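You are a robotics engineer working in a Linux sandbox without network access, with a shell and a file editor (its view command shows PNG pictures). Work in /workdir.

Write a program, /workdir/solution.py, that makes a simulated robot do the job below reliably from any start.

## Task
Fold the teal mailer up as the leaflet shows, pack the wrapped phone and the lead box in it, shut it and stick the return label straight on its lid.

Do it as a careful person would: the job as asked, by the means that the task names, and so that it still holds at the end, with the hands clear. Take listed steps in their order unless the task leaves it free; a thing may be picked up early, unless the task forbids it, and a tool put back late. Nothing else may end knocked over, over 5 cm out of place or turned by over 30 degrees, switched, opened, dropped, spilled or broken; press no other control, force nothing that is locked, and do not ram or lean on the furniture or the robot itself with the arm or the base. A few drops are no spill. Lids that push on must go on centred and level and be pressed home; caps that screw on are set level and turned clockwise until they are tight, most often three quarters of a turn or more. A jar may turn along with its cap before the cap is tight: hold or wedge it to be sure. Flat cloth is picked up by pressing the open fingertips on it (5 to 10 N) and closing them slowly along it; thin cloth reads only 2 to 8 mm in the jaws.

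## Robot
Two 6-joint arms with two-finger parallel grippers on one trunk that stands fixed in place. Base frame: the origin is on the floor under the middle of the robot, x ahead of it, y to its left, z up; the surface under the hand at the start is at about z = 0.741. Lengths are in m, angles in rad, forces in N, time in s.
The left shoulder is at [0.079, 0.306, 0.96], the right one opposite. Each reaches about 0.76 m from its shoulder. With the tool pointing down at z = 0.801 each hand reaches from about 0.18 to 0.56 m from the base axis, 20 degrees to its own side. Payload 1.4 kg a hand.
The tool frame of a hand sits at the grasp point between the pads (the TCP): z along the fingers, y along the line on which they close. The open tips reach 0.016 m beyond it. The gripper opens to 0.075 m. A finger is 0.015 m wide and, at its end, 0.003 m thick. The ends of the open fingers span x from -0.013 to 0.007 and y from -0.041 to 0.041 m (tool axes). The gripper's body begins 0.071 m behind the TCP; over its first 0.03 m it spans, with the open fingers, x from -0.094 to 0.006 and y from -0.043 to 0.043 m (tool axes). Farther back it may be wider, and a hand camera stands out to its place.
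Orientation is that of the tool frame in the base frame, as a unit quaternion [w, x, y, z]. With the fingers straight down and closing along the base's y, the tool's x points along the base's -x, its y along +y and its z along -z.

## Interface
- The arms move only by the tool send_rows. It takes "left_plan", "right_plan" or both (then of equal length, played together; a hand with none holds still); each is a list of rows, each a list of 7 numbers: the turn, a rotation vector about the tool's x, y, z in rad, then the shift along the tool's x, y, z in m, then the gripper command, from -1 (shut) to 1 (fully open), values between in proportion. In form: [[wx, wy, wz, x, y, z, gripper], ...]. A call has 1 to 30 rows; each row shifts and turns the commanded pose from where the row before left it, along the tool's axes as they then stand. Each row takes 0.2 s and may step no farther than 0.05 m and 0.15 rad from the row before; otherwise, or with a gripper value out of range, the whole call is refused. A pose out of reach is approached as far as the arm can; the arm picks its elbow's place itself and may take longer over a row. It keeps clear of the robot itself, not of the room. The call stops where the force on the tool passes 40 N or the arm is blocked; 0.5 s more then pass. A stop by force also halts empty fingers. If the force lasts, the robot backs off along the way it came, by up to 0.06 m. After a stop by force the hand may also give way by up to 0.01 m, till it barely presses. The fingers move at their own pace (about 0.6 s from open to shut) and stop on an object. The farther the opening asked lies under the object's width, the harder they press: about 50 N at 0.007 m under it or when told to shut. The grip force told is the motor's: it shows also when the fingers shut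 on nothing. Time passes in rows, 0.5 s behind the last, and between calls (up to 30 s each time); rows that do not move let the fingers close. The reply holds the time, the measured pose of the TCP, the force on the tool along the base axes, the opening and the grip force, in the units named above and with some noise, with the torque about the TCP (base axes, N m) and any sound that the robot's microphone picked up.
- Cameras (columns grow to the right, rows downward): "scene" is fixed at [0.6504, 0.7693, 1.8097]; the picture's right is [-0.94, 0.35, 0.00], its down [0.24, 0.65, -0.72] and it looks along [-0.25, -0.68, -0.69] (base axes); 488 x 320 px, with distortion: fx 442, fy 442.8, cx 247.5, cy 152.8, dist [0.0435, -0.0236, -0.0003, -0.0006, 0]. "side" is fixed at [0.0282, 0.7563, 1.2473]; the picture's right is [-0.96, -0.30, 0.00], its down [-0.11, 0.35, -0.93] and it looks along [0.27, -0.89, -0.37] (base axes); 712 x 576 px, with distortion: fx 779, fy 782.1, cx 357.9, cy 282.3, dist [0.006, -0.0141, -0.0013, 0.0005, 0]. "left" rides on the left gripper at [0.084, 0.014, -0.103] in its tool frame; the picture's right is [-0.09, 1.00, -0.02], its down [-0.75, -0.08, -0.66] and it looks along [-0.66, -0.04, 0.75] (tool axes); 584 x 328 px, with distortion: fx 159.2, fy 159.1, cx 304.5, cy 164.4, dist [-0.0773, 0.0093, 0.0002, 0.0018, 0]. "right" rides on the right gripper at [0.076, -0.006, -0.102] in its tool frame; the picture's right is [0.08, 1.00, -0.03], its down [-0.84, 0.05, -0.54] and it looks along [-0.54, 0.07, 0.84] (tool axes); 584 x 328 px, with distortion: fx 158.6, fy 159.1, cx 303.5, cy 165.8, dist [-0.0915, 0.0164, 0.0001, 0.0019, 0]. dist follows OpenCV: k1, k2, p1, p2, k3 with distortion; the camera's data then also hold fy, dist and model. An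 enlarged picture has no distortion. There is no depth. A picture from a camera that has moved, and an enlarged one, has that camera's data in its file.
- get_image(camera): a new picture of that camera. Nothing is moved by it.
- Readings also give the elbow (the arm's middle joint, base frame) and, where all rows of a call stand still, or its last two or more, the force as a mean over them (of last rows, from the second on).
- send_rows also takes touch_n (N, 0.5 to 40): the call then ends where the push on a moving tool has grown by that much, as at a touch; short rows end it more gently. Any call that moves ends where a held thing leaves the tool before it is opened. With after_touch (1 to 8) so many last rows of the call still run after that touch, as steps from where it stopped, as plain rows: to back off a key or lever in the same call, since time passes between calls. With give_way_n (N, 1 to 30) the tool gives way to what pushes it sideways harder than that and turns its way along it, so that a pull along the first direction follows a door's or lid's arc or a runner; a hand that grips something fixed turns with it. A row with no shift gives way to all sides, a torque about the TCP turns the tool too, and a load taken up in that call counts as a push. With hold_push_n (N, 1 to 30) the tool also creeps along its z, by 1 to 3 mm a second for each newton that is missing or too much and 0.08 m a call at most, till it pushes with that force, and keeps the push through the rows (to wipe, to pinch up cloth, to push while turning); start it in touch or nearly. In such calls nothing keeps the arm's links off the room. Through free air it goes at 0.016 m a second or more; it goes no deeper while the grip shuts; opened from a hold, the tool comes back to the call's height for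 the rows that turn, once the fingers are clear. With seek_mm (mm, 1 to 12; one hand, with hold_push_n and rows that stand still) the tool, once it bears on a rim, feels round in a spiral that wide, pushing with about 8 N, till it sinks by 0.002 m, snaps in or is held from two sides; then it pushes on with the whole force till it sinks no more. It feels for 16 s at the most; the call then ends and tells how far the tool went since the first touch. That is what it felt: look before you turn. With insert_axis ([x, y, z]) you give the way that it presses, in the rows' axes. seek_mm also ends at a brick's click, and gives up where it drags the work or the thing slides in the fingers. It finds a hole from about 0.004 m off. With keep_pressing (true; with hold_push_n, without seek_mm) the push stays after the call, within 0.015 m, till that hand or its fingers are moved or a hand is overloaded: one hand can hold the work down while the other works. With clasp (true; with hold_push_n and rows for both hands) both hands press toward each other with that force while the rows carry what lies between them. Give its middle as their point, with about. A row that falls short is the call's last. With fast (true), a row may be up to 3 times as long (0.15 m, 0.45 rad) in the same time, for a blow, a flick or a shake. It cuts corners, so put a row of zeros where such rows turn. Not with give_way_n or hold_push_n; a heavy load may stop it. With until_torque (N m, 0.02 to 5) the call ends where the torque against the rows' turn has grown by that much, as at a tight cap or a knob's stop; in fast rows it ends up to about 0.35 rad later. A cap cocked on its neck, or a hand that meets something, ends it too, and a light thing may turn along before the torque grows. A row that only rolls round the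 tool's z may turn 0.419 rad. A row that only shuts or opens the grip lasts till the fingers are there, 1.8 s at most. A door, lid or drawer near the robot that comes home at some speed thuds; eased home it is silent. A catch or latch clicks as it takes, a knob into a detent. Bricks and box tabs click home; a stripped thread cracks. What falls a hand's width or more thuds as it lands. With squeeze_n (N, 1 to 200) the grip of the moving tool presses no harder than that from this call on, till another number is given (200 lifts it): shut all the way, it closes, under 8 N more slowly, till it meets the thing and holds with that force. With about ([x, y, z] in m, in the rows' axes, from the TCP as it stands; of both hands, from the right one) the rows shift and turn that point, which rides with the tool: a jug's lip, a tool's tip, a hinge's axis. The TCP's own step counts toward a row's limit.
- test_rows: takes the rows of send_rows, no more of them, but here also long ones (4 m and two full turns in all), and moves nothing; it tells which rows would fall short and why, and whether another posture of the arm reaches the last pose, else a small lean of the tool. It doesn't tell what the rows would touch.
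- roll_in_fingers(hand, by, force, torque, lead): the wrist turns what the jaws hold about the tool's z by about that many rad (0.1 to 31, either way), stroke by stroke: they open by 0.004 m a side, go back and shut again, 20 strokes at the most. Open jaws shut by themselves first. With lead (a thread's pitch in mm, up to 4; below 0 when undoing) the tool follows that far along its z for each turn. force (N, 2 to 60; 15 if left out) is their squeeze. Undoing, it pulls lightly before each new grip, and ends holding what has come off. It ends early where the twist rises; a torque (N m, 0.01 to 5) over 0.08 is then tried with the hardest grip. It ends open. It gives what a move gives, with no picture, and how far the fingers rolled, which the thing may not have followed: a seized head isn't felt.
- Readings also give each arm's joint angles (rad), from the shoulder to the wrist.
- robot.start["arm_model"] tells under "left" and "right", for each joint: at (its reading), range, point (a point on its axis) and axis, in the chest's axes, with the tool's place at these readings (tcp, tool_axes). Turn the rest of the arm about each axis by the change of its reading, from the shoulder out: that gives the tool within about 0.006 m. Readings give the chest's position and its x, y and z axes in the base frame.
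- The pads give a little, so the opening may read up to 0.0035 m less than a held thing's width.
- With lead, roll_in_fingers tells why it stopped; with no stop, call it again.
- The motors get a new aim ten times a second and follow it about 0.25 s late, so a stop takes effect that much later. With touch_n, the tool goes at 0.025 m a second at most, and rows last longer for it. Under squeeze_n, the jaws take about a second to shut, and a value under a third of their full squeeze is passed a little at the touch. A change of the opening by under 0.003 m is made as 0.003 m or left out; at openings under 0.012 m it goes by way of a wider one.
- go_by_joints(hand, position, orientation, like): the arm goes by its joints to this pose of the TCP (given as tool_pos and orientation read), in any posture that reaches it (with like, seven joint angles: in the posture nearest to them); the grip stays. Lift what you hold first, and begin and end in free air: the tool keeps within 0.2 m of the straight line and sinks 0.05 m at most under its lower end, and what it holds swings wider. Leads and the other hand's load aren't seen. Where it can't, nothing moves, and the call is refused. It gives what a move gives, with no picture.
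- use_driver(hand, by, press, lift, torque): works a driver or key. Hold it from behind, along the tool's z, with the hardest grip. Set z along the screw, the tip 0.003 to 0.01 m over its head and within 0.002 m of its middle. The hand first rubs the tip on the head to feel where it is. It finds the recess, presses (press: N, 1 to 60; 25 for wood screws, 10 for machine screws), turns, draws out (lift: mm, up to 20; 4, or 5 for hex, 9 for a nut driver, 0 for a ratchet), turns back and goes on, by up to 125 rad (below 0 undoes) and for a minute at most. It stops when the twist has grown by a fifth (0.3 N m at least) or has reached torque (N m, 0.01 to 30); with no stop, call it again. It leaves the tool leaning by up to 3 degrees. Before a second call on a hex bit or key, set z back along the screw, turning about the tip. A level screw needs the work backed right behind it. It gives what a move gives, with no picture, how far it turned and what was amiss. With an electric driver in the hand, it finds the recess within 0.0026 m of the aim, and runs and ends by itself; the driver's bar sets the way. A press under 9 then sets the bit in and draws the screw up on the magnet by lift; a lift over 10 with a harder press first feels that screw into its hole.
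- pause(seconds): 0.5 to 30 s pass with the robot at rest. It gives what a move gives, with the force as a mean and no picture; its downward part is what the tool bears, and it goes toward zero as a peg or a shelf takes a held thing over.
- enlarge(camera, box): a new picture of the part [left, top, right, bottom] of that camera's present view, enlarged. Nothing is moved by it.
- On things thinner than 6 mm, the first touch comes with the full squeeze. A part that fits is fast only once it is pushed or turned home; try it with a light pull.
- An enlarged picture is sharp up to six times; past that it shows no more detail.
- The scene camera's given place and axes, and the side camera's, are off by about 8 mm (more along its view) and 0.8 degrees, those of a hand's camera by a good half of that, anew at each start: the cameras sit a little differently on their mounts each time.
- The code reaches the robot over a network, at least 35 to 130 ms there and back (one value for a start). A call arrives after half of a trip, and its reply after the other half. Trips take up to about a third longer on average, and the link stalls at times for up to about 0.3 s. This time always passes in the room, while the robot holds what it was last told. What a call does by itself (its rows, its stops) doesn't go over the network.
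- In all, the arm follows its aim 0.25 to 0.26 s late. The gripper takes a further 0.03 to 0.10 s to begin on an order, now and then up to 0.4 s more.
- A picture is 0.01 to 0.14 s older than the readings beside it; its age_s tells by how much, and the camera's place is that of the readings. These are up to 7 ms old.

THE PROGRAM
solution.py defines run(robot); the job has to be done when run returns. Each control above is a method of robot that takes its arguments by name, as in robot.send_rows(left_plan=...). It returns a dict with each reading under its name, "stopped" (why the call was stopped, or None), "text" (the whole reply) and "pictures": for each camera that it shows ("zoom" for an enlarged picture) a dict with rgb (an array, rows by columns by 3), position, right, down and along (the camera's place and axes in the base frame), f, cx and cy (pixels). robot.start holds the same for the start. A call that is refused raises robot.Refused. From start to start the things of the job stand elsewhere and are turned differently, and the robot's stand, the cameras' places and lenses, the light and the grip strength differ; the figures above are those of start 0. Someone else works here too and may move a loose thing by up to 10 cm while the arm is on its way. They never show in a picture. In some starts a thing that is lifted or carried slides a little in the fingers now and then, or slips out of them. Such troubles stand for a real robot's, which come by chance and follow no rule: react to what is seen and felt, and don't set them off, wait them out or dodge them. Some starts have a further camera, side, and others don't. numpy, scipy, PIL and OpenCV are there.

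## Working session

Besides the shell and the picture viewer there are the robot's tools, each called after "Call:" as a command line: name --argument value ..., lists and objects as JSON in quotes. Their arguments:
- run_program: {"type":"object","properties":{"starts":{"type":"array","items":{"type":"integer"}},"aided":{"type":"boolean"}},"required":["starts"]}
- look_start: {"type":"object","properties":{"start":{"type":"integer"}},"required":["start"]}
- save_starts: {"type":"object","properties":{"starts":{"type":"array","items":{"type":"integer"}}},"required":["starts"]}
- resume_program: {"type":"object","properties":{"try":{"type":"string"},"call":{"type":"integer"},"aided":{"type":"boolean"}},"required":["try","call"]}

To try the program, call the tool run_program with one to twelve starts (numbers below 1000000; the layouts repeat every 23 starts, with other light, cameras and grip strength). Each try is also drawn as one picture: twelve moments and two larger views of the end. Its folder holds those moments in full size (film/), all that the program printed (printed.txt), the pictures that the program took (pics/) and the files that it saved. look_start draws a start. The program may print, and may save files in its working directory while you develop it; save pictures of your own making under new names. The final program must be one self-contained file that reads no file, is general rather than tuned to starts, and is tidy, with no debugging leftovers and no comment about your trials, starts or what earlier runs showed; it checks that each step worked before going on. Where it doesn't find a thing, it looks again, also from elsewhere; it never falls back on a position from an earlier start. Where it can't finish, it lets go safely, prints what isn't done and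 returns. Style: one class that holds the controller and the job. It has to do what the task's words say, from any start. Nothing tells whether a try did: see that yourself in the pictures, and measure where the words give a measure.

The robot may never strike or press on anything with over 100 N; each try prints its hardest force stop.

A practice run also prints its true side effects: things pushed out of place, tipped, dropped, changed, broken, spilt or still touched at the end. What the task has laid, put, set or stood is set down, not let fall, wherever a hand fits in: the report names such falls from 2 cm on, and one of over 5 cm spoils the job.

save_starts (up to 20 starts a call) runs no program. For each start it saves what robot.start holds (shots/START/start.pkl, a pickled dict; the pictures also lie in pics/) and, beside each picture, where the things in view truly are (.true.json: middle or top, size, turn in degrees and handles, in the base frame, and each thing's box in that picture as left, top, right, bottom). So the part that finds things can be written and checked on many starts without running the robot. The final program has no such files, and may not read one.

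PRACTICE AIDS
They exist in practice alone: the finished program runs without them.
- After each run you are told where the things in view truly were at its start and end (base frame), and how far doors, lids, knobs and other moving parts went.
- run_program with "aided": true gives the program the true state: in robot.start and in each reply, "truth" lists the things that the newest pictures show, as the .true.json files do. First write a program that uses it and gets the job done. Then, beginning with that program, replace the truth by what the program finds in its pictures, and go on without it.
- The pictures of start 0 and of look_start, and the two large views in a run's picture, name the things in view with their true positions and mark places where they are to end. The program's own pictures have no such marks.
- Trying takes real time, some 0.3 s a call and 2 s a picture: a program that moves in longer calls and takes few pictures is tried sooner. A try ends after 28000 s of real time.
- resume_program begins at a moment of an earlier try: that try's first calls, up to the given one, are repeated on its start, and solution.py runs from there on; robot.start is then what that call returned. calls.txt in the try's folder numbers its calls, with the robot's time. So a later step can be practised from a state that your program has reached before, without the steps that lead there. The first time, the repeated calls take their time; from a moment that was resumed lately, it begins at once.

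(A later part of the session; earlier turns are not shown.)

```bash
cd /workdir/src; sed -n 1,300p e_fold.py
```

```text
    # ------------------------------------------------------------ folding

    def ready(self, *hands):
        """Bring hands to where they overlook the mailer, with the fingers out of the line of sight."""
        for hand in hands:
            self.fly(hand, self.at(hand, 205, max(-85, 260 - self.box[0, 3]), 140, 3,
                                   np.clip((self.box[0, 3] - 340) / 6, 0, 12)), 110)

    def drag(self):
        """Slide the blank to the work place with a hand on each outer wall."""
        shift, spots = self.bench @ inv(self.box), {}
        for hand in HANDS:
            options = [self.at(hand, 120, v, 1, 10, back, roll).pose
                       for v, roll, back in product((-10, 35, 85), (90, 60), (0, 10, 20, 30))
                       if v < 56 or not self.folds["back wall"]]
            spots[hand] = min(options, key=lambda spot: round(sum(
                self.shortfall(hand, raised(frame, height)) for frame in (spot, shift @ spot) for height in (0, 50))))
            self.fly(hand, Aim(raised(spots[hand], 20), 0), 90)
        self.move_both({hand: [spots[hand], Aim(spots[hand], 0, (0, 0, -3))] for hand in HANDS}, 40)
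        ends = {hand: shift @ self.tip(hand) for hand in HANDS}
        aims = {hand: shift @ spots[hand] for hand in HANDS}
        for _ in range(3):
            self.move_both({hand: [Aim(aims[hand], 0, (0, 0, -3))] for hand in HANDS}, 40)
            aims = {hand: pose((ends[hand] - self.tip(hand))[:3, 3].clip(-15, 15) * (0.8, 0.8, 0)) @ aims[hand]
                    for hand in HANDS}
        self.move_both({hand: [shift @ spots[hand], raised(shift @ spots[hand], 90)] for hand in HANDS})
        self.box = self.bench
        self.look()

    def tow(self):
        """Slide the mailer to the work place by its upright front wall."""
        hand = min(HANDS, key=lambda hand: round(self.shortfall(hand, self.wall_grip(hand, height=80).pose)))
        self.take_front_wall(hand)
        self.move(hand, self.wall_grip(hand))
        self.box = self.bench
        self.move(hand, self.wall_grip(hand, height=6), speed=40)
        self.leave_front_wall(hand)
        self.ready(*HANDS)
        self.look()

    def shove(self):
        """Slide the shut mailer to the work place with the left fingertips on its lid."""
        def pads(w, force=0):
            return self.at("left", 0, -10, w, 0, 20, 0, 70, push=(0, 0, -force))

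        self.fly("left", pads(80), 110)
        self.move("left", pads(58), pads(58, 4), speed=40)
        self.box = self.bench
        self.move("left", pads(58, 4), pads(58), pads(80), speed=40)
        self.ready("left")
        self.look(hands=["left"])

    def put_in_place(self, tolerance=35):
        """Bring the mailer to the work place, if it lies farther from it than a tolerance and can be taken hold of."""
        if 20 < self.folds["lid"] <= 85:
            return
        for _ in range(4):
            if distance(self.box, self.bench) < tolerance:
                return
            slide = self.shove if self.folds["lid"] > 85 else self.tow if self.folds["front wall"] > 68 else self.drag
            slide()
        if distance(self.box, self.bench) > 35:
            raise Unfinished("the mailer could not be slid to where both hands reach it")

    def hold(self, hand, u, v, out, back, roll, force, height=80):
        """Press the card onto the table with shut fingers, leaning back farther if the reach asks for it."""
        while back < 45 and self.box[0, 3] + v > 420 and self.shortfall(hand, self.at(hand, u, v, 40, out, back, roll).pose) > 1:
            back += 4
        spot = self.at(hand, u, v, 2, out, back, roll).pose
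        self.fly(hand, Aim(raised(spot, 20), 0), height)
        self.move(hand, spot, Aim(spot, 0, (0, 0, -force)), speed=40)

    def let_go(self, hand):
        spot = self.arms[hand].goal
        self.move(hand, spot, raised(spot, 20), speed=60)

    def bite(self, tilt, angle=32):
        """Turn the flat left wing up by its edge, which sticks to a pad that was seated on the table; the angle reached."""
        hand = "left"

        def pad(turn, beyond, above=0, force=0, press=0):
            reach, height = 82.5 + 50 * cos(turn) + beyond, 50 * sin(turn) + 6 * sin(tilt) + above
            return self.at(hand, reach, 174, height, 8 - 0.4 * turn, tilt, 0, 20, 1, (-force, 0, -press))

        self.fly(hand, pad(0, 6, 10), 30)
        self.settle(hand)
        self.move(hand, pad(0, 6, -1.5), pad(0, 6, -1.5, 0, 3), speed=18)
        self.move(hand, *[pad(0, -3, -1.5, force, 3) for force in (0, 2, 4, 6)], speed=18)
        for force in (8, 10, 12):
            if self.box[:3, 0] @ (self.tip(hand) - pad(0, 0).pose)[:3, 3] >= 0:
                break
            self.move(hand, pad(0, -3, -1.5, force, 3))
        self.move(hand, pad(0, -3, -1.5, 5, 4), pad(0, -3, -1.5, 5, 18), pad(0, -3, -1.5, 6, 18))
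        self.move(hand, pad(0, -3, 0, 6))
        seat, turn, reached = self.tip(hand)[2, 3], 0, 0
        while turn < angle + 10 and reached < angle - 3:
            turn += np.clip((angle - reached) / 3, 2, 8)
            self.move(hand, pad(turn, -3, 0, 6), speed=15)
            rise = np.degrees(np.arcsin(np.clip((self.tip(hand)[2, 3] - seat) / 46, 0, 1)))
            if norm((self.tip(hand) - pad(rise, -3).pose)[:2, 3]) > 12:
                break
            reached = rise
        self.move(hand, pad(turn, -3, 0, 3), pad(turn, 0), pad(turn / 2, 14, 12), pad(turn / 2, 24, 12), speed=40)
        self.shot(half=30, p=self.tip(hand)[:3, 3], save=False);self.note('bite',tilt,reached,'rest',self.ang('left lid wing'))
        return reached

    def scoop(self, tilt):
        """Catch the raised edge of the left wing with shut fingers, and roll them in under it."""
        hand, low = "left", 6 * sin(tilt) - 1

        def fingers(u, w, out, force=0, press=0):
            return self.at(hand, u, 174, low + w, out, tilt, push=(-force, 0, -press))

        self.move(hand, fingers(141, 12, 18), speed=60)
        self.settle(hand)
        self.move(hand, fingers(141, 0, 18), fingers(141, 0, 18, 0, 2),
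                  *[fingers(131, 0, 18, force, 2) for force in (0, 2, 4, 5)], speed=18)
        self.move(hand, fingers(129, 8, 26, 3), fingers(122, 13, 46), speed=18)
        self.move(hand, self.at(hand, 114, 172, 10, 60, 20), speed=30)
        self.shot(half=60, p=self.tip(hand)[:3, 3], save=False);self.where(hand, 'scoop')

    def overlap(self, touch, name, angle):
        """How far shut fingers would sink into a panel's outer face, were it folded by an angle, and that way."""
        index = NAMES.index(name)
        frame = self.box @ panel_frames({**self.folds, name: angle})[index]
        points = apply(inv(frame), self.bulk(Aim(touch, 0))[:2 * len(FINGER)])
        return CARD + points[panel_at(points) == index, 2].max(initial=-99), frame[:3, 2]

    def against(self, hand, name, angle, spot, lean):
        """An aim that lays the shut fingers on a panel's outer face, were it folded by an angle."""
        frame = self.box @ panel_frames({**self.folds, name: angle})[NAMES.index(name)]
        touch = pose(apply(frame, (SIDE[hand] * spot[0], spot[1], 0)), self.at(hand, 0, 0, 0, *lean).pose[:3, :3])
        depth, inward = self.overlap(touch, name, angle)
        touch = pose(-depth * inward) @ touch
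        return Aim(raised(touch, max(0, self.box[2, 3] + 6 - touch[2, 3])), 0)

    def crease(self, hand, name, finger, start, turn):
        """Fold a panel well over and hold it there, so that it springs back only to about square."""
        self.move(hand, *[finger(angle) for angle in np.linspace(start, turn, 8)], speed=50)
        aim = turn
        for _ in range(4):
            angles = np.arange(turn + 5, turn - 40, -1)
            felt = next((angle for angle in angles if self.overlap(self.tip(hand), name, angle)[0] > 0), turn - 40)
            if felt > turn - 2 or aim > turn + 28:
                break
            aim += min(1.3 * (turn - felt), 14)
            self.move(hand, finger(aim), speed=50)
        self.wait(3)
        self.shot(save=False);self.where(hand, 'over %.0f' % turn)

    def press_wall(self, hand, name, finger, start, turn, force):
        """Fold a wall over till its ears bear on the sides, and press it on from there."""
        self.move(hand, *[finger(angle) for angle in np.linspace(start, turn, 7)], speed=50)
        push = self.box[:3, :3] @ (0, -0.55 * force * PANELS[name].outward[1], -force)
        self.move(hand, finger(turn)._replace(push=push))
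        self.wait(3)
        self.shot(save=False);self.where(hand, 'pressed %.0f' % force)
        self.move(hand, *[finger(angle) for angle in (turn, 135, 110, 85, 70)], speed=70)

    def raise_back_wall(self):
        """Get the left fingers under the lid by way of its wing, and sweep the back wall up."""
        hand = "left"
        tilt = next((tilt for tilt in range(0, 36, 3)
                     if self.shortfall(hand, self.at(hand, 100, 174, 30, -6, tilt).pose) < 0.5), 36)
        self.hold("right", 60, 175, 20, 15, 0, 16)
        self.watch(hand)
        self.fly(hand, self.at(hand, 130, 174, 40, 8, tilt, 0, 20), 70)
        if any(self.bite(tilt) > 20 for _ in range(3)):
            self.scoop(tilt)
            self.let_go("right")
            self.hold("right", -20, -34, 25, 10, 90, 12)
            path = [(70, 168, 9, 62, 20), (70, 155, 22, 69, 14), (70, 130, 42, 72, 6), (70, 105, 56, 72, 0),
                    (70, 80, 60, 72, 0), (70, 55, 52, 68, -2), (70, 25, 40, 64, -4), (70, 63, 48, 66, -2),
                    (70, 100, 30, 68, 3), (165, 100, 50, 55, 12)]
            self.move(hand, *[self.at(hand, *point) for point in path], speed=40)
        self.let_go("right")
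        self.ready(*HANDS)
        self.folds.update({"back wall": 48, "left lid wing": 19})
        self.look("back wall", "left lid wing")

    def crease_back_wall(self):
        hand = "left"

        def finger(angle):
            return self.against(hand, "back wall", angle, (68, np.interp(angle, (85, 160), (103, 110))), (np.interp(angle, (70, 130), (70, 60)), -3, 0))

        self.hold("right", -22, -92, 5, 38, 90, 12, 50)
        self.watch(hand)
        way_in = [self.at(hand, *point) for point in ((180, 60, 80, 40, 10), (165, 108, 42, 60, 10), (70, 105, 30, 62, 5))]
        self.move(hand, *way_in)
        self.move(hand, self.at(hand, 70, 88, 50, 68, 0), speed=50)
        self.press_wall(hand, "back wall", finger, 85, 160, 11)
        self.move(hand, *way_in[::-1])
        self.let_go("right")
        self.ready(*HANDS)
        self.folds.update({"back wall": 85, "left back ear": -10, "right back ear": -10})
        self.look("back wall")

    def turned(self, aim, point, axes):
        """An aim turned about a point of the mailer's frame."""
        return aim._replace(pose=self.box @ pose(point, axes) @ pose(np.negative(point)) @ inv(self.box) @ aim.pose)

    def on_wing(self, hand, u, w, out, gap, forward, fold=0):
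        """An aim with a wing of the upright lid between the fingers, were the lid tilted forward and the wing folded."""
        aim = self.turned(self.at(hand, u, 56, w, out, 0, 90, gap), (SIDE[hand] * 82.5, 56, 0), rz(-SIDE[hand] * fold))
        return self.turned(aim, (0, 56, 0), rx(forward))

    def raise_front_wall(self):
        """Tip the mailer by the lid's right wing, so that the left fingers get under the front wall."""
        hand, tilt = "left", self.folds["back wall"] - 87

        def wing(u, w, gap, forward=tilt):
            return self.on_wing("right", u, w, 45, gap, forward)

        def edge(angle, gap=0, radius=32):
            return self.turned(self.at(hand, 62, -56, radius, 10, 0, 90, gap), (0, -56, 0), rx(90 - angle))

        upright = wing(114, 126, 0, 6)
        self.move("right", wing(160, 150, 60), wing(114, 126, 60))
        self.watch(hand)
        self.grip("right", 13)
        self.squeeze("right", 15)
        self.move("right", upright, self.turned(upright, (138, 0, 0), ry(12)), speed=40)
        self.fly(hand, self.at(hand, 62, -140, 22, 5, 30, 90, 60, -1), 90)
        self.move(hand, self.at(hand, 62, -92, 22, 5, 43, 90, 60, -1), speed=50)
        self.move_both({"right": [upright], hand: [self.at(hand, 62, -88, 23, 5, 43, 90, 30, -1)]}, speed=40)
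        self.move(hand, self.at(hand, 62, -88, 21, 5, 43, 90, 13, -1), speed=20)
        self.squeeze(hand, 25)
        self.move_both({"right": [wing(114, 126, 0)], hand: [edge(47)]}, speed=50)
        self.release("right", 60)
        self.move("right", wing(165, 150, 60), speed=70)
        self.move(hand, *[edge(angle) for angle in (65, 85, 105)], speed=50)
        self.move(hand, *[edge(angle) for angle in (85, 65)], speed=50)
        self.release(hand, 30)
        self.move(hand, edge(65, 30, 80), self.at(hand, 90, -120, 90, 30, 20, 90))
        self.ready(*HANDS)
        self.folds["front wall"] = 50
        self.look("front wall")

    def crease_front_wall(self):
        hand = "left"

        def finger(angle):
            return self.against(hand, "front wall", angle, (68, -np.interp(angle, (45, 90), (106, 100))), (42, 20, 90))

        self.hold("right", 0, 22, 42, 10, 90, 12, 100)
        self.watch(hand)
        start = 38
        self.move(hand, self.at(hand, 90, -125, 90, 42, 20, 90), self.at(hand, 68, -125, 35, 42, 20, 90), finger(start))
        self.press_wall(hand, "front wall", finger, start, 153, 0.5)
        self.let_go("right")
        self.ready(*HANDS)
        self.folds["front wall"] = 85
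        self.look("front wall", "left front ear", "right front ear")

    def fold_ear(self, hand, end, turn=148):
        """Sweep an ear inward, low down and with the very fingertips, so that its wall stays up."""
        name, sign = f"{hand} {end} ear", 1 if end == "back" else -1
        # Along the ear's turn: its angle, the finger's place on the flat blank, and its lean out and back.
        course = np.transpose({"back": [(-15, 129, 82, 50, 26), (50, 129, 70, 50, 26), (90, 129, 68, 48, 28), (140, 129, 67, 30, 38)],
                               "front": [(-15, 131, 72, 48, 24), (50, 130, 68, 52, 20), (90, 129, 68, 53, 16), (140, 129, 67, 52, 15)]}[end])

        def finger(angle):
            u, v, out, back = (np.interp(angle, course[0], values) for values in course[1:])
            return self.against(hand, name, angle, (u, sign * v), (out, back, 0))

        def beside(aim, outward, upward):
            return Aim(pose(self.box[:3, :3] @ (outward * SIDE[hand], 0, upward)) @ aim.pose, 0)

        start = self.folds[name] - 15
        self.move(hand, beside(finger(start), 35, 40), finger(start))
        self.crease(hand, name, finger, start, turn)
        self.move(hand, *[finger(angle) for angle in np.linspace(turn, 60, 5)[1:]], speed=60)
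        self.move(hand, beside(finger(60), 45, 40))
        self.folds[name] = 0.57 * turn

    def wall_grip(self, hand, gap=0, press=0, height=4):
        """An aim with the front wall between the fingers, one of which stands on the base."""
        return self.at(hand, 47, -56 - gap / 12, height, 28, 1.5, 90, gap, push=(0, 0, -press))

    def take_front_wall(self, hand):
        self.fly(hand, self.wall_grip(hand, 40, height=75), 80)
        self.watch(OTHER[hand])
        self.move(hand, self.wall_grip(hand, 40, height=25), self.wall_grip(hand, 13, height=6), speed=60)
        self.settle(hand)
        self.watch(OTHER[hand])
        self.squeeze(hand, 3)
        self.move(hand, self.wall_grip(hand), self.wall_grip(hand, press=8), speed=20)
        self.squeeze(hand, 30)
        self.folds["front wall"] = 88

    def leave_front_wall(self, hand):
        self.move(hand, self.arms[hand].goal)
        self.release(hand, 24)
        self.move(hand, raised(self.arms[hand].goal, 80))

    def flatten_wing(self, hand):
        """Bend a wing back to where it is out of the way of the ear and the side."""
        tilt, fold = self.folds["back wall"] - 87, self.folds[hand + " lid wing"]
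```

```bash
cd /workdir/src; sed -n 300,600p e_fold.py; cat g_job.py
```

```text
        tilt, fold = self.folds["back wall"] - 87, self.folds[hand + " lid wing"]
        self.move(hand, self.on_wing(hand, 160, 140, 40, 60, tilt), self.on_wing(hand, 118, 120, 33, 60, tilt),
                  self.on_wing(hand, 118, 120, 33, 13, tilt, fold / 2))
        self.squeeze(hand, 15)
        self.move(hand, *[self.on_wing(hand, 118, 120, 33, 0, 12, angle) for angle in (0, -16, -32)], speed=40)
        self.wait(2)
        self.move(hand, self.on_wing(hand, 118, 120, 33, 0, 0), speed=40)
        self.release(hand, 60)
        self.move(hand, self.on_wing(hand, 165, 140, 40, 60, 0), speed=70)
        self.ready(hand)
        self.folds[hand + " lid wing"] = 0
        self.look(hands=[hand])

    def fold_ears(self, hand):
        self.take_front_wall(OTHER[hand])
        self.look(hands=[hand])
        if self.folds[hand + " lid wing"] > 5:
            self.flatten_wing(hand)
        for end in ("back", "front"):
            if self.folds[f"{hand} {end} ear"] < 62:
                self.fold_ear(hand, end)
        self.leave_front_wall(OTHER[hand])
        self.ready(*HANDS)
        self.look(f"{hand} back ear", f"{hand} front ear")

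    def straddle(self, hand, outer, bend):
        """The inner finger on a side's inner wall, and the outer finger behind its outer wall, at these folds."""
        out = np.interp(outer + bend, (90, 135, 180, 265), (48, 40, 28, 0))
        u = 91 + 58 * cos(outer) + 40 * cos(outer + bend) - 6 * sin(bend / 2) ** 2
        w = 58 * sin(outer) + 40 * sin(outer + bend) + 3 * sin(bend)
        upto = min(outer, 90)
        gap = min((95 + 58 * cos(upto) - u) / cos(out), ((95 - u) * sin(upto) + w * cos(upto)) / sin(upto + out))
        return self.at(hand, u, -8, w, out, min(40, 12 + (outer + bend) / 7), 0, np.clip(gap, 14 * (bend > 20), OPEN), -1)

    def side_grip(self, hand, press=0, tip=0, v=9, w=7, gap=0):
        """An aim with a side's two ears between the fingers, which stand on the card; tipped to that side."""
        aim = self.at(hand, 89, v, w, 0, 35, 0, gap, push=(0, 0, -press))
        return self.turned(aim, (SIDE[hand] * 91, 0, 0), ry(SIDE[hand] * tip))

    def right_back_wall(self, hand):
        """Draw the back wall upright again by its ear."""
        def ear(angle, gap=0, press=0, w=32):
            return self.turned(self.side_grip(hand, press, v=21, w=w, gap=gap), (0, 56, 0), rx(angle - 90))

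        self.take_front_wall(OTHER[hand])
        self.look(hands=[hand])
        start = self.folds["back wall"]
        self.fly(hand, ear(start, 34, w=65), 100)
        self.move(hand, ear(start, 34), ear(start, 13), speed=50)
        self.squeeze(hand, 10)
        self.move(hand, ear(84, press=3), ear(94, press=6), speed=20)
        self.see(hand, 'drawn')
        self.move(hand, ear(90))
        self.leave_side(hand)
        self.leave_front_wall(OTHER[hand])
        self.ready(*HANDS)
        self.folds["back wall"] = 84
        self.look()

    def pinch_ears(self, hand, height):
        """Pinch both ears of a side anew at a height, and take them down till the fingers bear on the base."""
        if not self.arms[hand].gap:
            self.move(hand, self.side_grip(hand))
            self.release(hand, 20)
        self.move(hand, self.side_grip(hand, w=height, gap=20), speed=50)
        self.settle(hand, 0.8)
        self.where(hand, 'set %.1f' % height)
        self.squeeze(hand, 15)
        self.move(hand, self.side_grip(hand, 10), speed=20)

    def take_side(self, hand):
        """Hold the mailer down by one side.

        Loose ears sink with the fingers. The opposite side rolls home only if that leaves their walls just short of square.
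        """
        loose = not self.folds[hand + " outer wall"]
        height = 10 if loose else 9
        self.fly(hand, self.side_grip(hand, v=-10, w=80, gap=34), 100)
        self.watch(OTHER[hand])
        self.move(hand, self.side_grip(hand, w=height, gap=34), speed=50)
        self.watch(OTHER[hand])
        if loose and self.trial('low'): return self.pinch_ears(hand, 5)
        for tolerance in (2.2, 2.2, 2.2, 2.5, 2.5, 3, 3, 3.5, 4, 5):
            self.pinch_ears(hand, height)
            self.folds.update({"front wall": 88, "back wall": 88})
            self.look(hands=[OTHER[hand]])
            short = np.array([85.8 - self.folds["front wall"], 87.2 - self.folds["back wall"]])
            if not loose or abs(short).max() < tolerance:
                return
            height += np.clip(0.6 * short.mean(), -2, 3)
        raise Unfinished("the front and back walls could not be held square")

    def leave_side(self, hand):
        self.move(hand, self.arms[hand].goal)
        self.release(hand, 30)
        self.move(hand, self.side_grip(hand, v=-10, w=80, gap=30))

    def fold_side(self, hand):
        """Roll a side over its ears and home, while the other hand holds the opposite side."""
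        other = OTHER[hand]
        parts = [f"{hand} {part}" for part in ("outer wall", "wall top", "inner wall", "front ear", "back ear")]
        if self.folds["back wall"] < 82 and not self.folds[other + " outer wall"]:
            self.right_back_wall(other)
        self.take_side(other)
        if self.folds[parts[0]]:
            way = [self.at(hand, u, -8, w, 50, 25, 0, OPEN, 1, (-force, 0, 0))
                   for u, w, force in ((150, 25, 0), (126, 23, 0), (113, 35, 0.5), (92, 40, 1.5))]
            self.fly(hand, way[0], 130)
            self.move(hand, *way, self.straddle(hand, 92, 90)._replace(push=way[-1].push), speed=35)
        else:
            self.move(other, self.side_grip(other, 1, 11), speed=30)
            self.fly(hand, self.at(hand, 222, -8, 30, 35, 15, 0), 110)
            self.move(hand, self.at(hand, 186, -8, 18, 45, 15, 0), speed=50)
            self.move(other, self.side_grip(other, 1), self.side_grip(other, 10), speed=30)
            self.move(hand, *[self.straddle(hand, outer, 14) for outer in (25, 40, 55, 70, 80)], speed=35)
            self.move(hand, *[self.straddle(hand, 92, bend) for bend in (15, 35, 55, 75, 90)], speed=35)
        self.see(hand, 'bent', -1)
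        self.lock_side(hand)
        self.leave_side(other)
        self.ready(*HANDS)
        self.folds.update(dict.fromkeys(parts, 90))
        self.look(or_else=[dict(zip(parts, angles)) for angles in ((50, 31, 72), (0, 0, 0))])

    def lock_side(self, hand):
        """Pinch a side's inner wall to its outer wall, and pull it down till its tabs click."""
        def pinch(w, gap=0, press=0):
            return self.at(hand, 91, -2, w, 0, 38, 0, gap, push=(0, 0, -press))

        clicks = self.clicks
        self.move(hand, *[self.straddle(hand, 90, bend)._replace(push=(0, 0, -2)) for bend in (112, 135, 155)], speed=35)
        self.move(hand, pinch(26, 13), speed=20)
        for force in (6, 14, 20, 30):
            self.squeeze(hand, force)
            self.wait(1)
            if self.opening(hand) > 8:
                continue
            self.move(hand, pinch(18, press=9 + force / 2), speed=10)
            self.see(hand, 'down')
            self.move(hand, pinch(18))
            if self.clicks >= clicks + 2:
                break
            if force == 14 and not self.folds[OTHER[hand] + " outer wall"]:
                # An ear may stand too high for the top of the side.
                self.release(hand, 13)
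                self.move(hand, pinch(26, 13), speed=20)
                self.pinch_ears(OTHER[hand], 15)
        self.release(hand, 13)
        self.move(hand, pinch(22, 50))
        self.fly(hand, self.at(hand, 100, -40, 100, 10, 30, 0, 60), 90)

    def fold_wing(self, hand):
        """Sweep a wing round with one finger, and pinch it toward the lid with the other behind that."""
        def finger(angle, radius=38, gap=None):
            depth = radius * sin(angle)
            gap = gap or max(14, depth + 10)
            aim = self.at(hand, 86 + radius * cos(angle), 58 - min(depth, gap), 112, 52, 0, 90, gap, -1)
            return self.turned(aim, (0, 56, 58), rx(5))

        last = finger(140, 42 if self.folds[hand + " lid wing"] < 60 else 50, 13)
        self.take_front_wall(OTHER[hand])
        self.move(hand, self.at(hand, 165, 20, 120, 45, 5, 90, 14), self.at(hand, 160, 80, 110, 52, 0, 90, 14))
        self.move(hand, finger(-35, 48), *map(finger, (0, 20, 40, 65, 90, 110, 130)),
                  last._replace(push=self.box[:3, :3] @ (-SIDE[hand], 0, 0.6)), speed=35)
        self.see(hand, 'wing', -1)
        self.wait(3)
        self.move(hand, finger(140, 42, 50), finger(90, 50, 70), finger(45, 75, 70), speed=50)
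        self.move(hand, self.at(hand, 165, 20, 120, 45, 5, 90, 50))
        self.leave_front_wall(OTHER[hand])
        self.ready(*HANDS)
        self.folds[hand + " lid wing"] = 90
        self.look("lid", hand + " lid wing")

    def on_tuck(self, u, lid, tuck, radius, back, gap, finger, push):
        """An aim for the left hand on the tuck flap, were the lid and the flap folded by these angles."""
        v = 56 - 110 * sin(lid) - radius * sin(lid + tuck)
        w = 58 + 110 * cos(lid) + radius * cos(lid + tuck)
        return self.turned(self.at("left", u, v, w, 30, 0, 90, gap, finger, push), (0, v, w), rx(back))

    def crease_tuck(self):
        """Pinch the tuck flap and bend it over while bearing down, so that the mailer stays put."""
        hand = "left"

        def pinch(lid, tuck, gap=0, radius=25, push=(0, 0, 0)):
            return self.on_tuck(15, lid, tuck, radius, lid + tuck, gap, 0, push)

        lid = self.folds["lid"] + self.folds["back wall"] - 90
        self.fly(hand, pinch(lid, 0, 50, 70), 240)
        self.move(hand, pinch(lid, 0, 50), pinch(lid, 0, 13), speed=60)
        self.watch("right")
        self.squeeze(hand, 30)
        self.move(hand, pinch(-2, 0, push=(0, 0, -8)), pinch(-6, 25, push=(0, 1.5, -8)), pinch(-9, 50, push=(0, 1.5, -8)), speed=40)
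        self.move(hand, pinch(-12, 80, push=(0, 1.5, -8)), pinch(-14, 104, push=(0, 1.5, -8)), speed=40)
        self.wait(2)
        self.see(hand, '100')
        self.move(hand, pinch(-7, 85, push=(0, 1, -6)), pinch(0, 60), speed=40)
        self.release(hand, 30)
        self.move(hand, pinch(0, 60, 30, 75))
        self.ready(hand)
        self.folds["tuck flap"] = 60
        self.look("lid", "tuck flap")

    def shut_lid(self):
        """Pinch the tuck flap toward the lid, swing both down, let the flap go inside the front wall and press it home.

        The right fingers lie behind the back wall meanwhile, so that the mailer cannot slide out of the pinch.
        """
        hand = "left"

        def wedge(lid, tuck=108, radius=37, slant=27, spare=0, inward=0.8, onward=1):
            back = min(lid - slant, 45)
            gap = min(OPEN, (radius * sin(tuck) + 1.5) / cos(back - lid) + spare)
            return self.on_tuck(-22, lid, tuck, radius, back, gap, -1, rx(lid + 19) @ (0, -onward, -inward))

        def press(w, back, gap, force):
            return self.turned(self.at(hand, -22, -15, w, 30, 0, 90, gap, 1, (0, 0, -force)), (0, -15, w), rx(back))

        behind = [self.at("right", *point) for point in ((175, 50, 90, 45), (150, 82, 40, 58), (20, 78, 26, 60))]
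        lid, tuck = self.folds["lid"] + self.folds["back wall"] - 90, self.folds["tuck flap"]
        lids = np.linspace(lid, np.clip(lid, 23, 45), 4)
        self.fly(hand, wedge(lid, tuck - 20, 43, -10, 25, 0, 0), 220)
        self.settle(hand)
        self.watch("right")
        self.move("right", *behind)
        self.move("right", self.at("right", 20, 68, 26, 60), speed=30)
        self.move(hand, wedge(lid, tuck, 42, -8, 16, 1, 0), wedge(lids[1], 80, 41, 6, 8, 2.1, 0.2),
                  wedge(lids[2], 97, 39, 18, 6, 1.9, 0.4), wedge(lids[3], inward=1.5, onward=0.7), speed=30)
        self.see(hand, 'seat', -1)
        self.move(hand, *map(wedge, np.linspace(lids[3], 72, 7)[1:]), speed=30)
        self.see(hand, 'l72', -1)
        self.move(hand, press(79, 28, 42, 2), press(77, 0, 48, 2), press(76, 0, 70, 2), speed=30)
        self.move(hand, press(60, 0, 70, 2), press(58, 0, 70, 6), speed=20)
        self.see(hand, 'press', 1)
        self.move("right", *behind[::-1])
        self.let_go(hand)
        self.ready(*HANDS)
        self.wait(3)
        self.folds.update({"lid": 91, "tuck flap": 88})
        self.peek('free')
        self.look("lid", or_else=[{"lid": lid, "tuck flap": tuck} for lid, tuck in product((35, 55), (45, 75))])
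        if self.folds["lid"] < 70:
            self.look("lid", "tuck flap")

    # ------------------------------------------------------------ the job

    def insist(self, fold, least, *arguments):
        """Make a fold, and make it again till the look that ends it shows its hinges at their least angles."""
        for _ in range(4):
            try:
                self.put_in_place()
                fold(*arguments)
            except Disturbed:
                self.note('DISTURBED')
                self.let_loose()
                self.ready(*HANDS)
                self.look()
            if all(self.folds[name] >= angle for name, angle in least.items()):
                return
        raise Unfinished(f"the {' and the '.join(least)} would not stay folded")

    def let_loose(self):
        for hand, arm in self.arms.items():
            self.move(hand, arm.goal)
            self.release(hand, max(arm.gap, 30))

    def make_room(self):
        """Choose where to fold, clear of the feeder, and free that place."""
        self.report()
        feeder = footprint(self.find_label() @ pose((0, 37, 0)), (120, 118, 0))
        self.park("right")
        x, _, z = self.box[:3, 3]
        near = np.clip(350, x - 55, max(x + 10, 285))
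        self.bench = pose((near, np.clip(feeder[:, 1].max() + 290, 15, 53), z), rz(-90))
        self.clear_away(self.bench[1, 3] + 295)
        self.ready(*HANDS)
        self.look()
        self.put_in_place(10)

    def fold_back(self):
        self.insist(self.raise_back_wall, {"back wall": 30})
        self.bench = pose((max(0, 428 - self.bench[0, 3]), 55, 0)) @ self.bench
        self.put_in_place(10)
        self.insist(self.crease_back_wall, {"back wall": 78})

    def fold_front(self):
        self.insist(self.raise_front_wall, {"front wall": 30})
        self.insist(self.crease_front_wall, {"front wall": 68})

    def ears(self):
        for hand in HANDS:
            self.insist(self.fold_ears, {hand + " back ear": 62, hand + " front ear": 62}, hand)

    def sl(self):
        self.insist(self.fold_side, {"left outer wall": 85}, "left")

    def sr(self):
        self.insist(self.fold_side, {"right outer wall": 85}, "right")
        self.folds.update({"front wall": 89, "back wall": 90})

    def pack(self):
        """Lay the phone on the mailer's floor and the lead box on the phone."""
        level = CARD
        for thing in (PHONE, LEAD_BOX):
            level += thing.size[2]
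            for _ in range(5):
                self.put_in_place()
                self.put_in(thing, level)
                self.things()
                self.ready(*HANDS)
                self.look()
                if (abs((inv(self.box) @ self.places[thing])[:2, 3]) < (70, 50)).all():
                    break
            else:
                raise Unfinished(f"the {thing.name} could not be laid in the mailer")

    def wings(self):
        for hand in HANDS:
            self.insist(self.fold_wing, {hand + " lid wing": 85}, hand)

    def tuck(self):
        self.insist(self.crease_tuck, {"tuck flap": 35})

    def lid(self):
        self.insist(self.shut_lid, {"lid": 85})
```

```bash
cd /workdir/src; cat b_ctl.py
```

```text
    # ------------------------------------------------------------ kinematics

    def set_up_arm(self, hand):
        model = self.reply["arm_model"][hand]
        chest = np.array(self.reply["chest position"])
        axes = np.array(model["axis"])[JOINTS]
        camera = self.robot.get_image(camera=hand)["pictures"][hand]
        self.arms[hand] = SimpleNamespace(
            zero=np.array(model["at"])[JOINTS], limits=np.array(model["range"])[JOINTS].T,
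            points=1e3 * (np.array(model["point"])[JOINTS] + chest), axes=axes / norm(axes, axis=1)[:, None],
            tool=pose(1e3 * (model["tcp"] + chest), squared(model["tool_axes"])) @ TIP,
            mount=inv(self.read_pose(hand)) @ self.camera_pose(camera),
            lens=(camera["f"], np.array([camera["cx"], camera["cy"]]), np.array(camera["rgb"].shape[1::-1])),
            errors=np.zeros((5, 6)), base=np.eye(4), gap=OPEN)
        self.resync(hand)

    def read_pose(self, hand):
        w, x, y, z = self.reply[hand + "_orientation"]
        axes = Rotation.from_quat([x, y, z, w]).as_matrix()
        return pose(1e3 * np.array(self.reply[hand + "_tool_pos"]), axes) @ TIP

    def read_joints(self, hand):
        return np.array(self.reply[hand + "_joint angles"])[JOINTS]

    def resync(self, hand):
        """Take the arm's measured state as the commanded one, as the robot does after a stop."""
        arm = self.arms[hand]
        arm.command, arm.joints, arm.sent = self.read_pose(hand), self.read_joints(hand), self.read_joints(hand)
        arm.sense, arm.push, arm.astray = np.zeros(6), np.zeros(3), False
        arm.goal = self.tip(hand)

    def chain(self, hand, joints):
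        """The pose of an ideal arm's hand, and a point and the direction of each joint's axis."""
        arm = self.arms[hand]
        turn, shift, points, axes = np.eye(3), np.zeros(3), np.zeros((6, 3)), np.zeros((6, 3))
        for i in range(6):
            points[i], axes[i] = turn @ arm.points[i] + shift, turn @ arm.axes[i]
            turn = turn @ rot(arm.axes[i] * (joints[i] - arm.zero[i]))
            shift = points[i] - turn @ arm.points[i]
        return pose(shift, turn) @ arm.tool, points, axes

    def jacobian(self, hand, joints):
        frame, points, axes = self.chain(hand, joints)
        return np.vstack([np.cross(axes, frame[:3, 3] - points).T, axes.T])

    def error_terms(self, hand, joints, sense):
        """What the joints' errors are proportional to: one, load, travel, way of the last move."""
        frame, points, axes = self.chain(hand, joints)
        centres = np.vstack([(points[1:-1] + points[2:]) / 2, apply(frame, (-40, 0, -106))])
        load = np.zeros(6)
        for i in range(1, 6):
            moment = LINK_MASS[i - 1:] @ (centres[i - 1:] - points[i])
            load[i] = 9.81e-3 * (axes[i, 1] * moment[0] - axes[i, 0] * moment[1])
        return np.array([np.ones(6), load, joints - self.arms[hand].zero, sense])

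    def tip(self, hand, joints=None):
        """Where the hand truly is at these joint readings (the present ones if left out)."""
        arm = self.arms[hand]
        joints = self.read_joints(hand) if joints is None else joints
        offsets = (arm.errors[:4] * self.error_terms(hand, joints, arm.sense)).sum(0)
        return arm.base @ self.chain(hand, joints + offsets)[0]

    def rough_joints(self, hand, goal):
        mirror = np.array([1, SIDE[hand], 1])
        wrist = mirror * (apply(goal, WRIST) - self.arms[hand].points[0])
        swing = np.arctan2(wrist[1], wrist[0])
        x, _, z = (mirror * goal[:3, :3].T) @ rot([0, 0, swing])
        pitch = np.arctan2(z[0], -z[2])
        level = -np.array([np.cos(pitch), 0, np.sin(pitch)])
        return [swing, 0.4, 2, np.pi - 2.4 - pitch, np.arccos(z[1]), np.arctan2(x @ np.cross(z, level), x @ level)]

    def solve(self, hand, goal, joints=None):
        """Joint readings that put the hand at a pose; at a joint's limit the orientation gives way."""
        arm = self.arms[hand]
        low, high = arm.limits[0] + 0.05, arm.limits[1] - 0.05
        low[2] = 0.7 * STRETCHED
        joints = np.clip(self.rough_joints(hand, goal) if joints is None else joints, low, high)
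        weight = np.array([1, 1, 1, 30, 30, 30])
        for _ in range(30):
            now = self.tip(hand, joints)
            miss = weight * np.r_[(goal - now)[:3, 3], log(goal[:3, :3] @ now[:3, :3].T)]
            slope = weight[:, None] * self.jacobian(hand, joints)
            for _ in range(2):
                step = np.linalg.solve(slope.T @ slope + np.eye(6), slope.T @ miss)
                slope = slope * ~((joints <= low) & (step < 0) | (joints >= high) & (step > 0))
            joints = np.clip(joints + step / max(1, abs(step).max() / 0.4), low, high)
            if abs(step).max() < 1e-3:
                break
        return joints

    @staticmethod
    def bulk(aim):
        """Points on a hand's fingers, body and camera."""
        finger = FINGER + (0, aim.gap / 2, 0)
        return apply(aim.pose, np.vstack([finger, finger * (1, -1, 1), HAND_BODY]))

    def shortfall(self, hand, goal, push=(0, 0, 0)):
        """By how many mm plus degrees a pose lies beyond easy reach, or too near the robot's stand."""
        joints = self.solve(hand, goal)
        miss = untwist(inv(goal) @ self.tip(hand, joints))
        frame, points, _ = self.chain(hand, joints + push @ self.jacobian(hand, joints)[:3] / STIFFNESS)
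        cramped = max(0, 25 - clearance(apply(frame, HAND_BODY), *STAND), 78 - clearance(points[3:4], *STAND))
        return norm(miss[:3]) + np.degrees(norm(miss[3:]) + max(0, STRETCHED - joints[2])) + cramped

    # ------------------------------------------------------------ motion

    def call(self, control, **arguments):
        self.reply = getattr(self.robot, control)(**arguments)
        self.clicks += self.reply["text"].count("click")

    def move(self, hand, *aims, speed=100):
        return self.move_both({hand: aims}, speed)

    def move_both(self, paths, speed=100):
        """Take hands through aims on straight lines, in step; False if the robot stopped on the way."""
        tracks = {hand: [] for hand in paths}
        for aims in zip(*paths.values()):
            legs = {hand: aim if isinstance(aim, Aim) else Aim(aim) for hand, aim in zip(paths, aims)}
            count = max(self.row_count(hand, aim, speed) for hand, aim in legs.items())
            for hand, aim in legs.items():
                tracks[hand] += self.track(hand, aim, count)
        return self.send({hand: self.commands(hand, track) for hand, track in tracks.items()})

    def row_count(self, hand, aim, speed):
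        arm = self.arms[hand]
        change = untwist(inv(arm.goal) @ aim.pose)
        closing = 0 if aim.gap is None else abs(aim.gap - arm.gap)
        return int(np.ceil(max(0.5, norm(change[:3]) / (0.2 * speed), closing / min(20, 0.4 * speed),
                               norm(change[3:]) / min(0.13, 0.05 + speed / 2500), norm(aim.push - arm.push) / 4)))

    def track(self, hand, aim, count):
        """Joints, their step, the extra command against friction and load, and the gap, row by row."""
        arm = self.arms[hand]
        start, first = arm.goal, arm.joints
        gap = arm.gap if aim.gap is None else aim.gap
        wide = norm(log(start[:3, :3].T @ aim.pose[:3, :3])) > 1.2
        last = self.solve(hand, aim.pose) if wide else None
        rows = []
        for share in np.arange(1, count + 1) / count:
            goal = blend(start, aim.pose, share)
            if wide and share < 1:
                goal[:3, :3] = self.tip(hand, first + share * (last - first))[:3, :3]
            step = self.solve(hand, goal, arm.joints) - arm.joints if not np.allclose(start, aim.pose) else np.zeros(6)
            arm.joints = arm.joints + step
            if norm((self.tip(hand, arm.joints) - goal)[:3, 3]) > 25:
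                raise Unfinished(f"a place is out of the {hand} arm's reach")
            arm.sense = np.clip(arm.sense + np.clip(step / 0.0015, -1.2, 1.2), -1, 1)
            push = arm.push + share * (aim.push - arm.push)
            extra = arm.sense * DEAD_BAND + push @ self.jacobian(hand, arm.joints)[:3] / STIFFNESS
            rows.append((arm.joints, step, extra, arm.gap + share * (gap - arm.gap)))
        arm.goal, arm.gap, arm.push = aim.pose, gap, np.array(aim.push, float)
        return rows

    def commands(self, hand, track):
        """Commanded joints and gaps; the wrist is led by its lag, and each call is eased out."""
        rows = []
        for k, (joints, step, extra, gap) in enumerate(track):
            if k == len(track) - 1 or len(rows) % 30 == 28:
                rows += [(joints + extra - (0.3 - LAG * 2 / 3) * step, gap), (joints + extra, gap)]
            else:
                rows.append((joints + extra + LAG * (step + track[k + 1][1]) / 2, gap))
        return rows

    def send(self, plans):
        """Play commanded joints and gaps as rows; go on where a row falls short or a grip is lost."""
        rows, marks = {hand: [] for hand in plans}, []
        for index, steps in enumerate(zip(*plans.values())):
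            starts, ends = {hand: self.arms[hand].command @ inv(TIP) for hand in plans}, {}
            for hand, (joints, _) in zip(plans, steps):
                low, high = self.arms[hand].limits
                self.arms[hand].sent = np.clip(joints, low + 0.015, high - 0.015)
                self.arms[hand].command = self.chain(hand, self.arms[hand].sent)[0]
                ends[hand] = self.arms[hand].command @ inv(TIP)
            changes = [untwist(inv(starts[hand]) @ ends[hand]) for hand in plans]
            parts = 1 + int(max(max(norm(c[:3]) / 49, norm(c[3:]) / 0.149) for c in changes))
            stops = [{hand: blend(starts[hand], ends[hand], k / parts) for hand in plans} for k in range(parts + 1)]
            for before, after in zip(stops, stops[1:]):
                marks.append((index, after))
                for hand, (_, gap) in zip(plans, steps):
                    change = untwist(inv(before[hand]) @ after[hand])
                    rows[hand].append(np.r_[change[3:], change[:3] / 1e3, 2 * gap / OPEN - 1].clip(-1, 1).tolist())
        for k in range(0, len(marks), 30):
            self.call("send_rows", **{hand + "_plan": rows[hand][k:k + 30] for hand in plans})
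            slip = re.search(r"row (\d+).*left the tool", self.reply["text"])
            short = re.search(r"(left|right) hand out of reach.*?row (\d+)", self.reply["text"])
            if slip:
                index, rest = marks[k + int(slip[1]) - 1][0], {}
                for hand, arm in self.arms.items():
                    arm.command = self.read_pose(hand)
                    rest[hand] = plans.get(hand, [(arm.sent, arm.gap)] * (marks[-1][0] + 1))[index:]
                return self.send(rest)
            if self.reply["stopped"]:
                for hand in HANDS:
                    self.resync(hand)
                return False
            if short:
                index, reached = marks[k + int(short[2]) - 1]
                for hand in plans:
                    self.arms[hand].command, self.arms[hand].astray = reached[hand] @ TIP, True
                return self.send({hand: plan[index + 1:] for hand, plan in plans.items()})
        return True

    def settle(self, hand, tolerance=1.2):
        """Work off what friction has left between a free hand and its goal."""
        arm = self.arms[hand]
        trim = np.zeros(6)
        for _ in range(4):
            miss = arm.joints - self.read_joints(hand)
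            if norm(self.jacobian(hand, arm.joints)[:3] @ miss) < tolerance:
                break
            sense = np.where(abs(miss) > 0.002, np.sign(miss), arm.sense)
            trim = np.where(sense == arm.sense, trim + 0.8 * miss * (abs(miss) > 0.002), 0).clip(-0.02, 0.02)
            arm.sense = sense
            self.send({hand: [(arm.joints + sense * DEAD_BAND + trim, arm.gap)] * 2})

    def grip(self, hand, gap):
        arm = self.arms[hand]
        return self.move(hand, Aim(arm.goal, gap, arm.push))

    def squeeze(self, hand, force, gap=0):
        """Close the fingers with a limited force; the opening that is left."""
        self.arms[hand].gap = gap
        self.call("send_rows", **{hand + "_plan": [[0] * 6 + [2 * gap / OPEN - 1]] * 2}, squeeze_n=force)
        return self.opening(hand)

    def release(self, hand, gap):
        self.squeeze(hand, 200, gap)

    def opening(self, hand):
        return 1e3 * self.reply[hand + "_finger_gap"]

    def wait(self, seconds):
        self.call("pause", seconds=seconds)

    def at(self, hand, u, v, w, out=0, back=0, roll=0, gap=0, finger=0, push=(0, 0, 0)):
        """An aim in the mailer's frame, mirrored for the left hand, so that u runs to the hand's own side.

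        The wrist leans by `out` to that side and by `back` toward the front; `roll` turns the camera
        to that side. The place is that of the outer (finger 1) or inner (-1) pad's end, or of their middle.
        """
        sign = SIDE[hand]
        frame = self.box @ pose((sign * u, v, w), ry(sign * out) @ rx(back) @ rz(sign * roll) @ DOWN)
        return Aim(frame @ pose((0, sign * finger * gap / 2, 0)), gap,
                   self.box[:3, :3] @ np.multiply(push, (sign, 1, 1)))

    def recommand(self, hand):
        """Make the robot's commanded pose for a free hand the one reckoned here, if the two have parted."""
        arm = self.arms[hand]
        if not arm.astray and norm((self.tip(hand) - arm.goal)[:3, 3]) < 12:
            return
        self.note('astray', hand, arm.astray, (self.tip(hand) - arm.goal)[:3, 3])
        tool = arm.command @ inv(TIP)
        try:
            self.call("go_by_joints", hand=hand, like=np.insert(arm.sent, 2, 0).tolist(),
                      position=(tool[:3, 3] / 1e3).tolist(),
                      orientation=np.roll(Rotation.from_matrix(tool[:3, :3]).as_quat(), 1).tolist())
        except self.robot.Refused as why:
            self.note('refused', why)
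            arm.command = self.chain(hand, self.read_joints(hand) + arm.sense * DEAD_BAND)[0]
        arm.astray = False

    def flight(self, start, aim, height):
        """The aims that lead up to a height over the table, across, and down to an aim."""
        over = [raised(frame, max(0, self.box[2, 3] + height - frame[2, 3])) for frame in (start, aim.pose)]
        return [Aim(over[0]), Aim(over[1], aim.gap), aim]

    def fly(self, hand, aim, height):
        arm = self.arms[hand]
        aims = self.flight(arm.goal, aim, height)
        if not np.allclose(aims[0].pose, arm.goal) or arm.push.any():
            self.move(hand, aims[0], speed=200)
        self.recommand(hand)
        self.move(hand, *aims, speed=200)
        if arm.astray:
            self.recommand(hand)

    def passable(self, hand, aims):
        """Whether the robot finds that a hand would get through some aims; nothing moves."""
        arm = self.arms[hand]
        state = dict(vars(arm))
        try:
            track = [row for aim in aims for row in self.track(hand, aim, self.row_count(hand, aim, 200))]
        except Unfinished:
            return False
        finally:
            vars(arm).update(state)
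        stops = [arm.command] + [self.chain(hand, track[round(k)][0])[0] for k in np.linspace(0, len(track) - 1, 30)]
        changes = [untwist(TIP @ inv(before) @ after @ inv(TIP)) for before, after in zip(stops, stops[1:])]
        try:
            answer = self.robot.test_rows(**{hand + "_plan": [[*c[3:], *c[:3] / 1e3, 0] for c in changes]})["text"]
        except self.robot.Refused as why:
            self.note('refused', why)
            return False
        self.note(answer[:150])
        return "every row is in reach" in answer

    def rest_pose(self, hand):
        sign = SIDE[hand]
        return pose((330, -30 - 290 * sign, self.box[2, 3] + 210), rz(-90) @ ry(20 * sign) @ rx(10) @ DOWN)

    def park(self, hand):
        self.fly(hand, Aim(self.rest_pose(hand)), 180)
```

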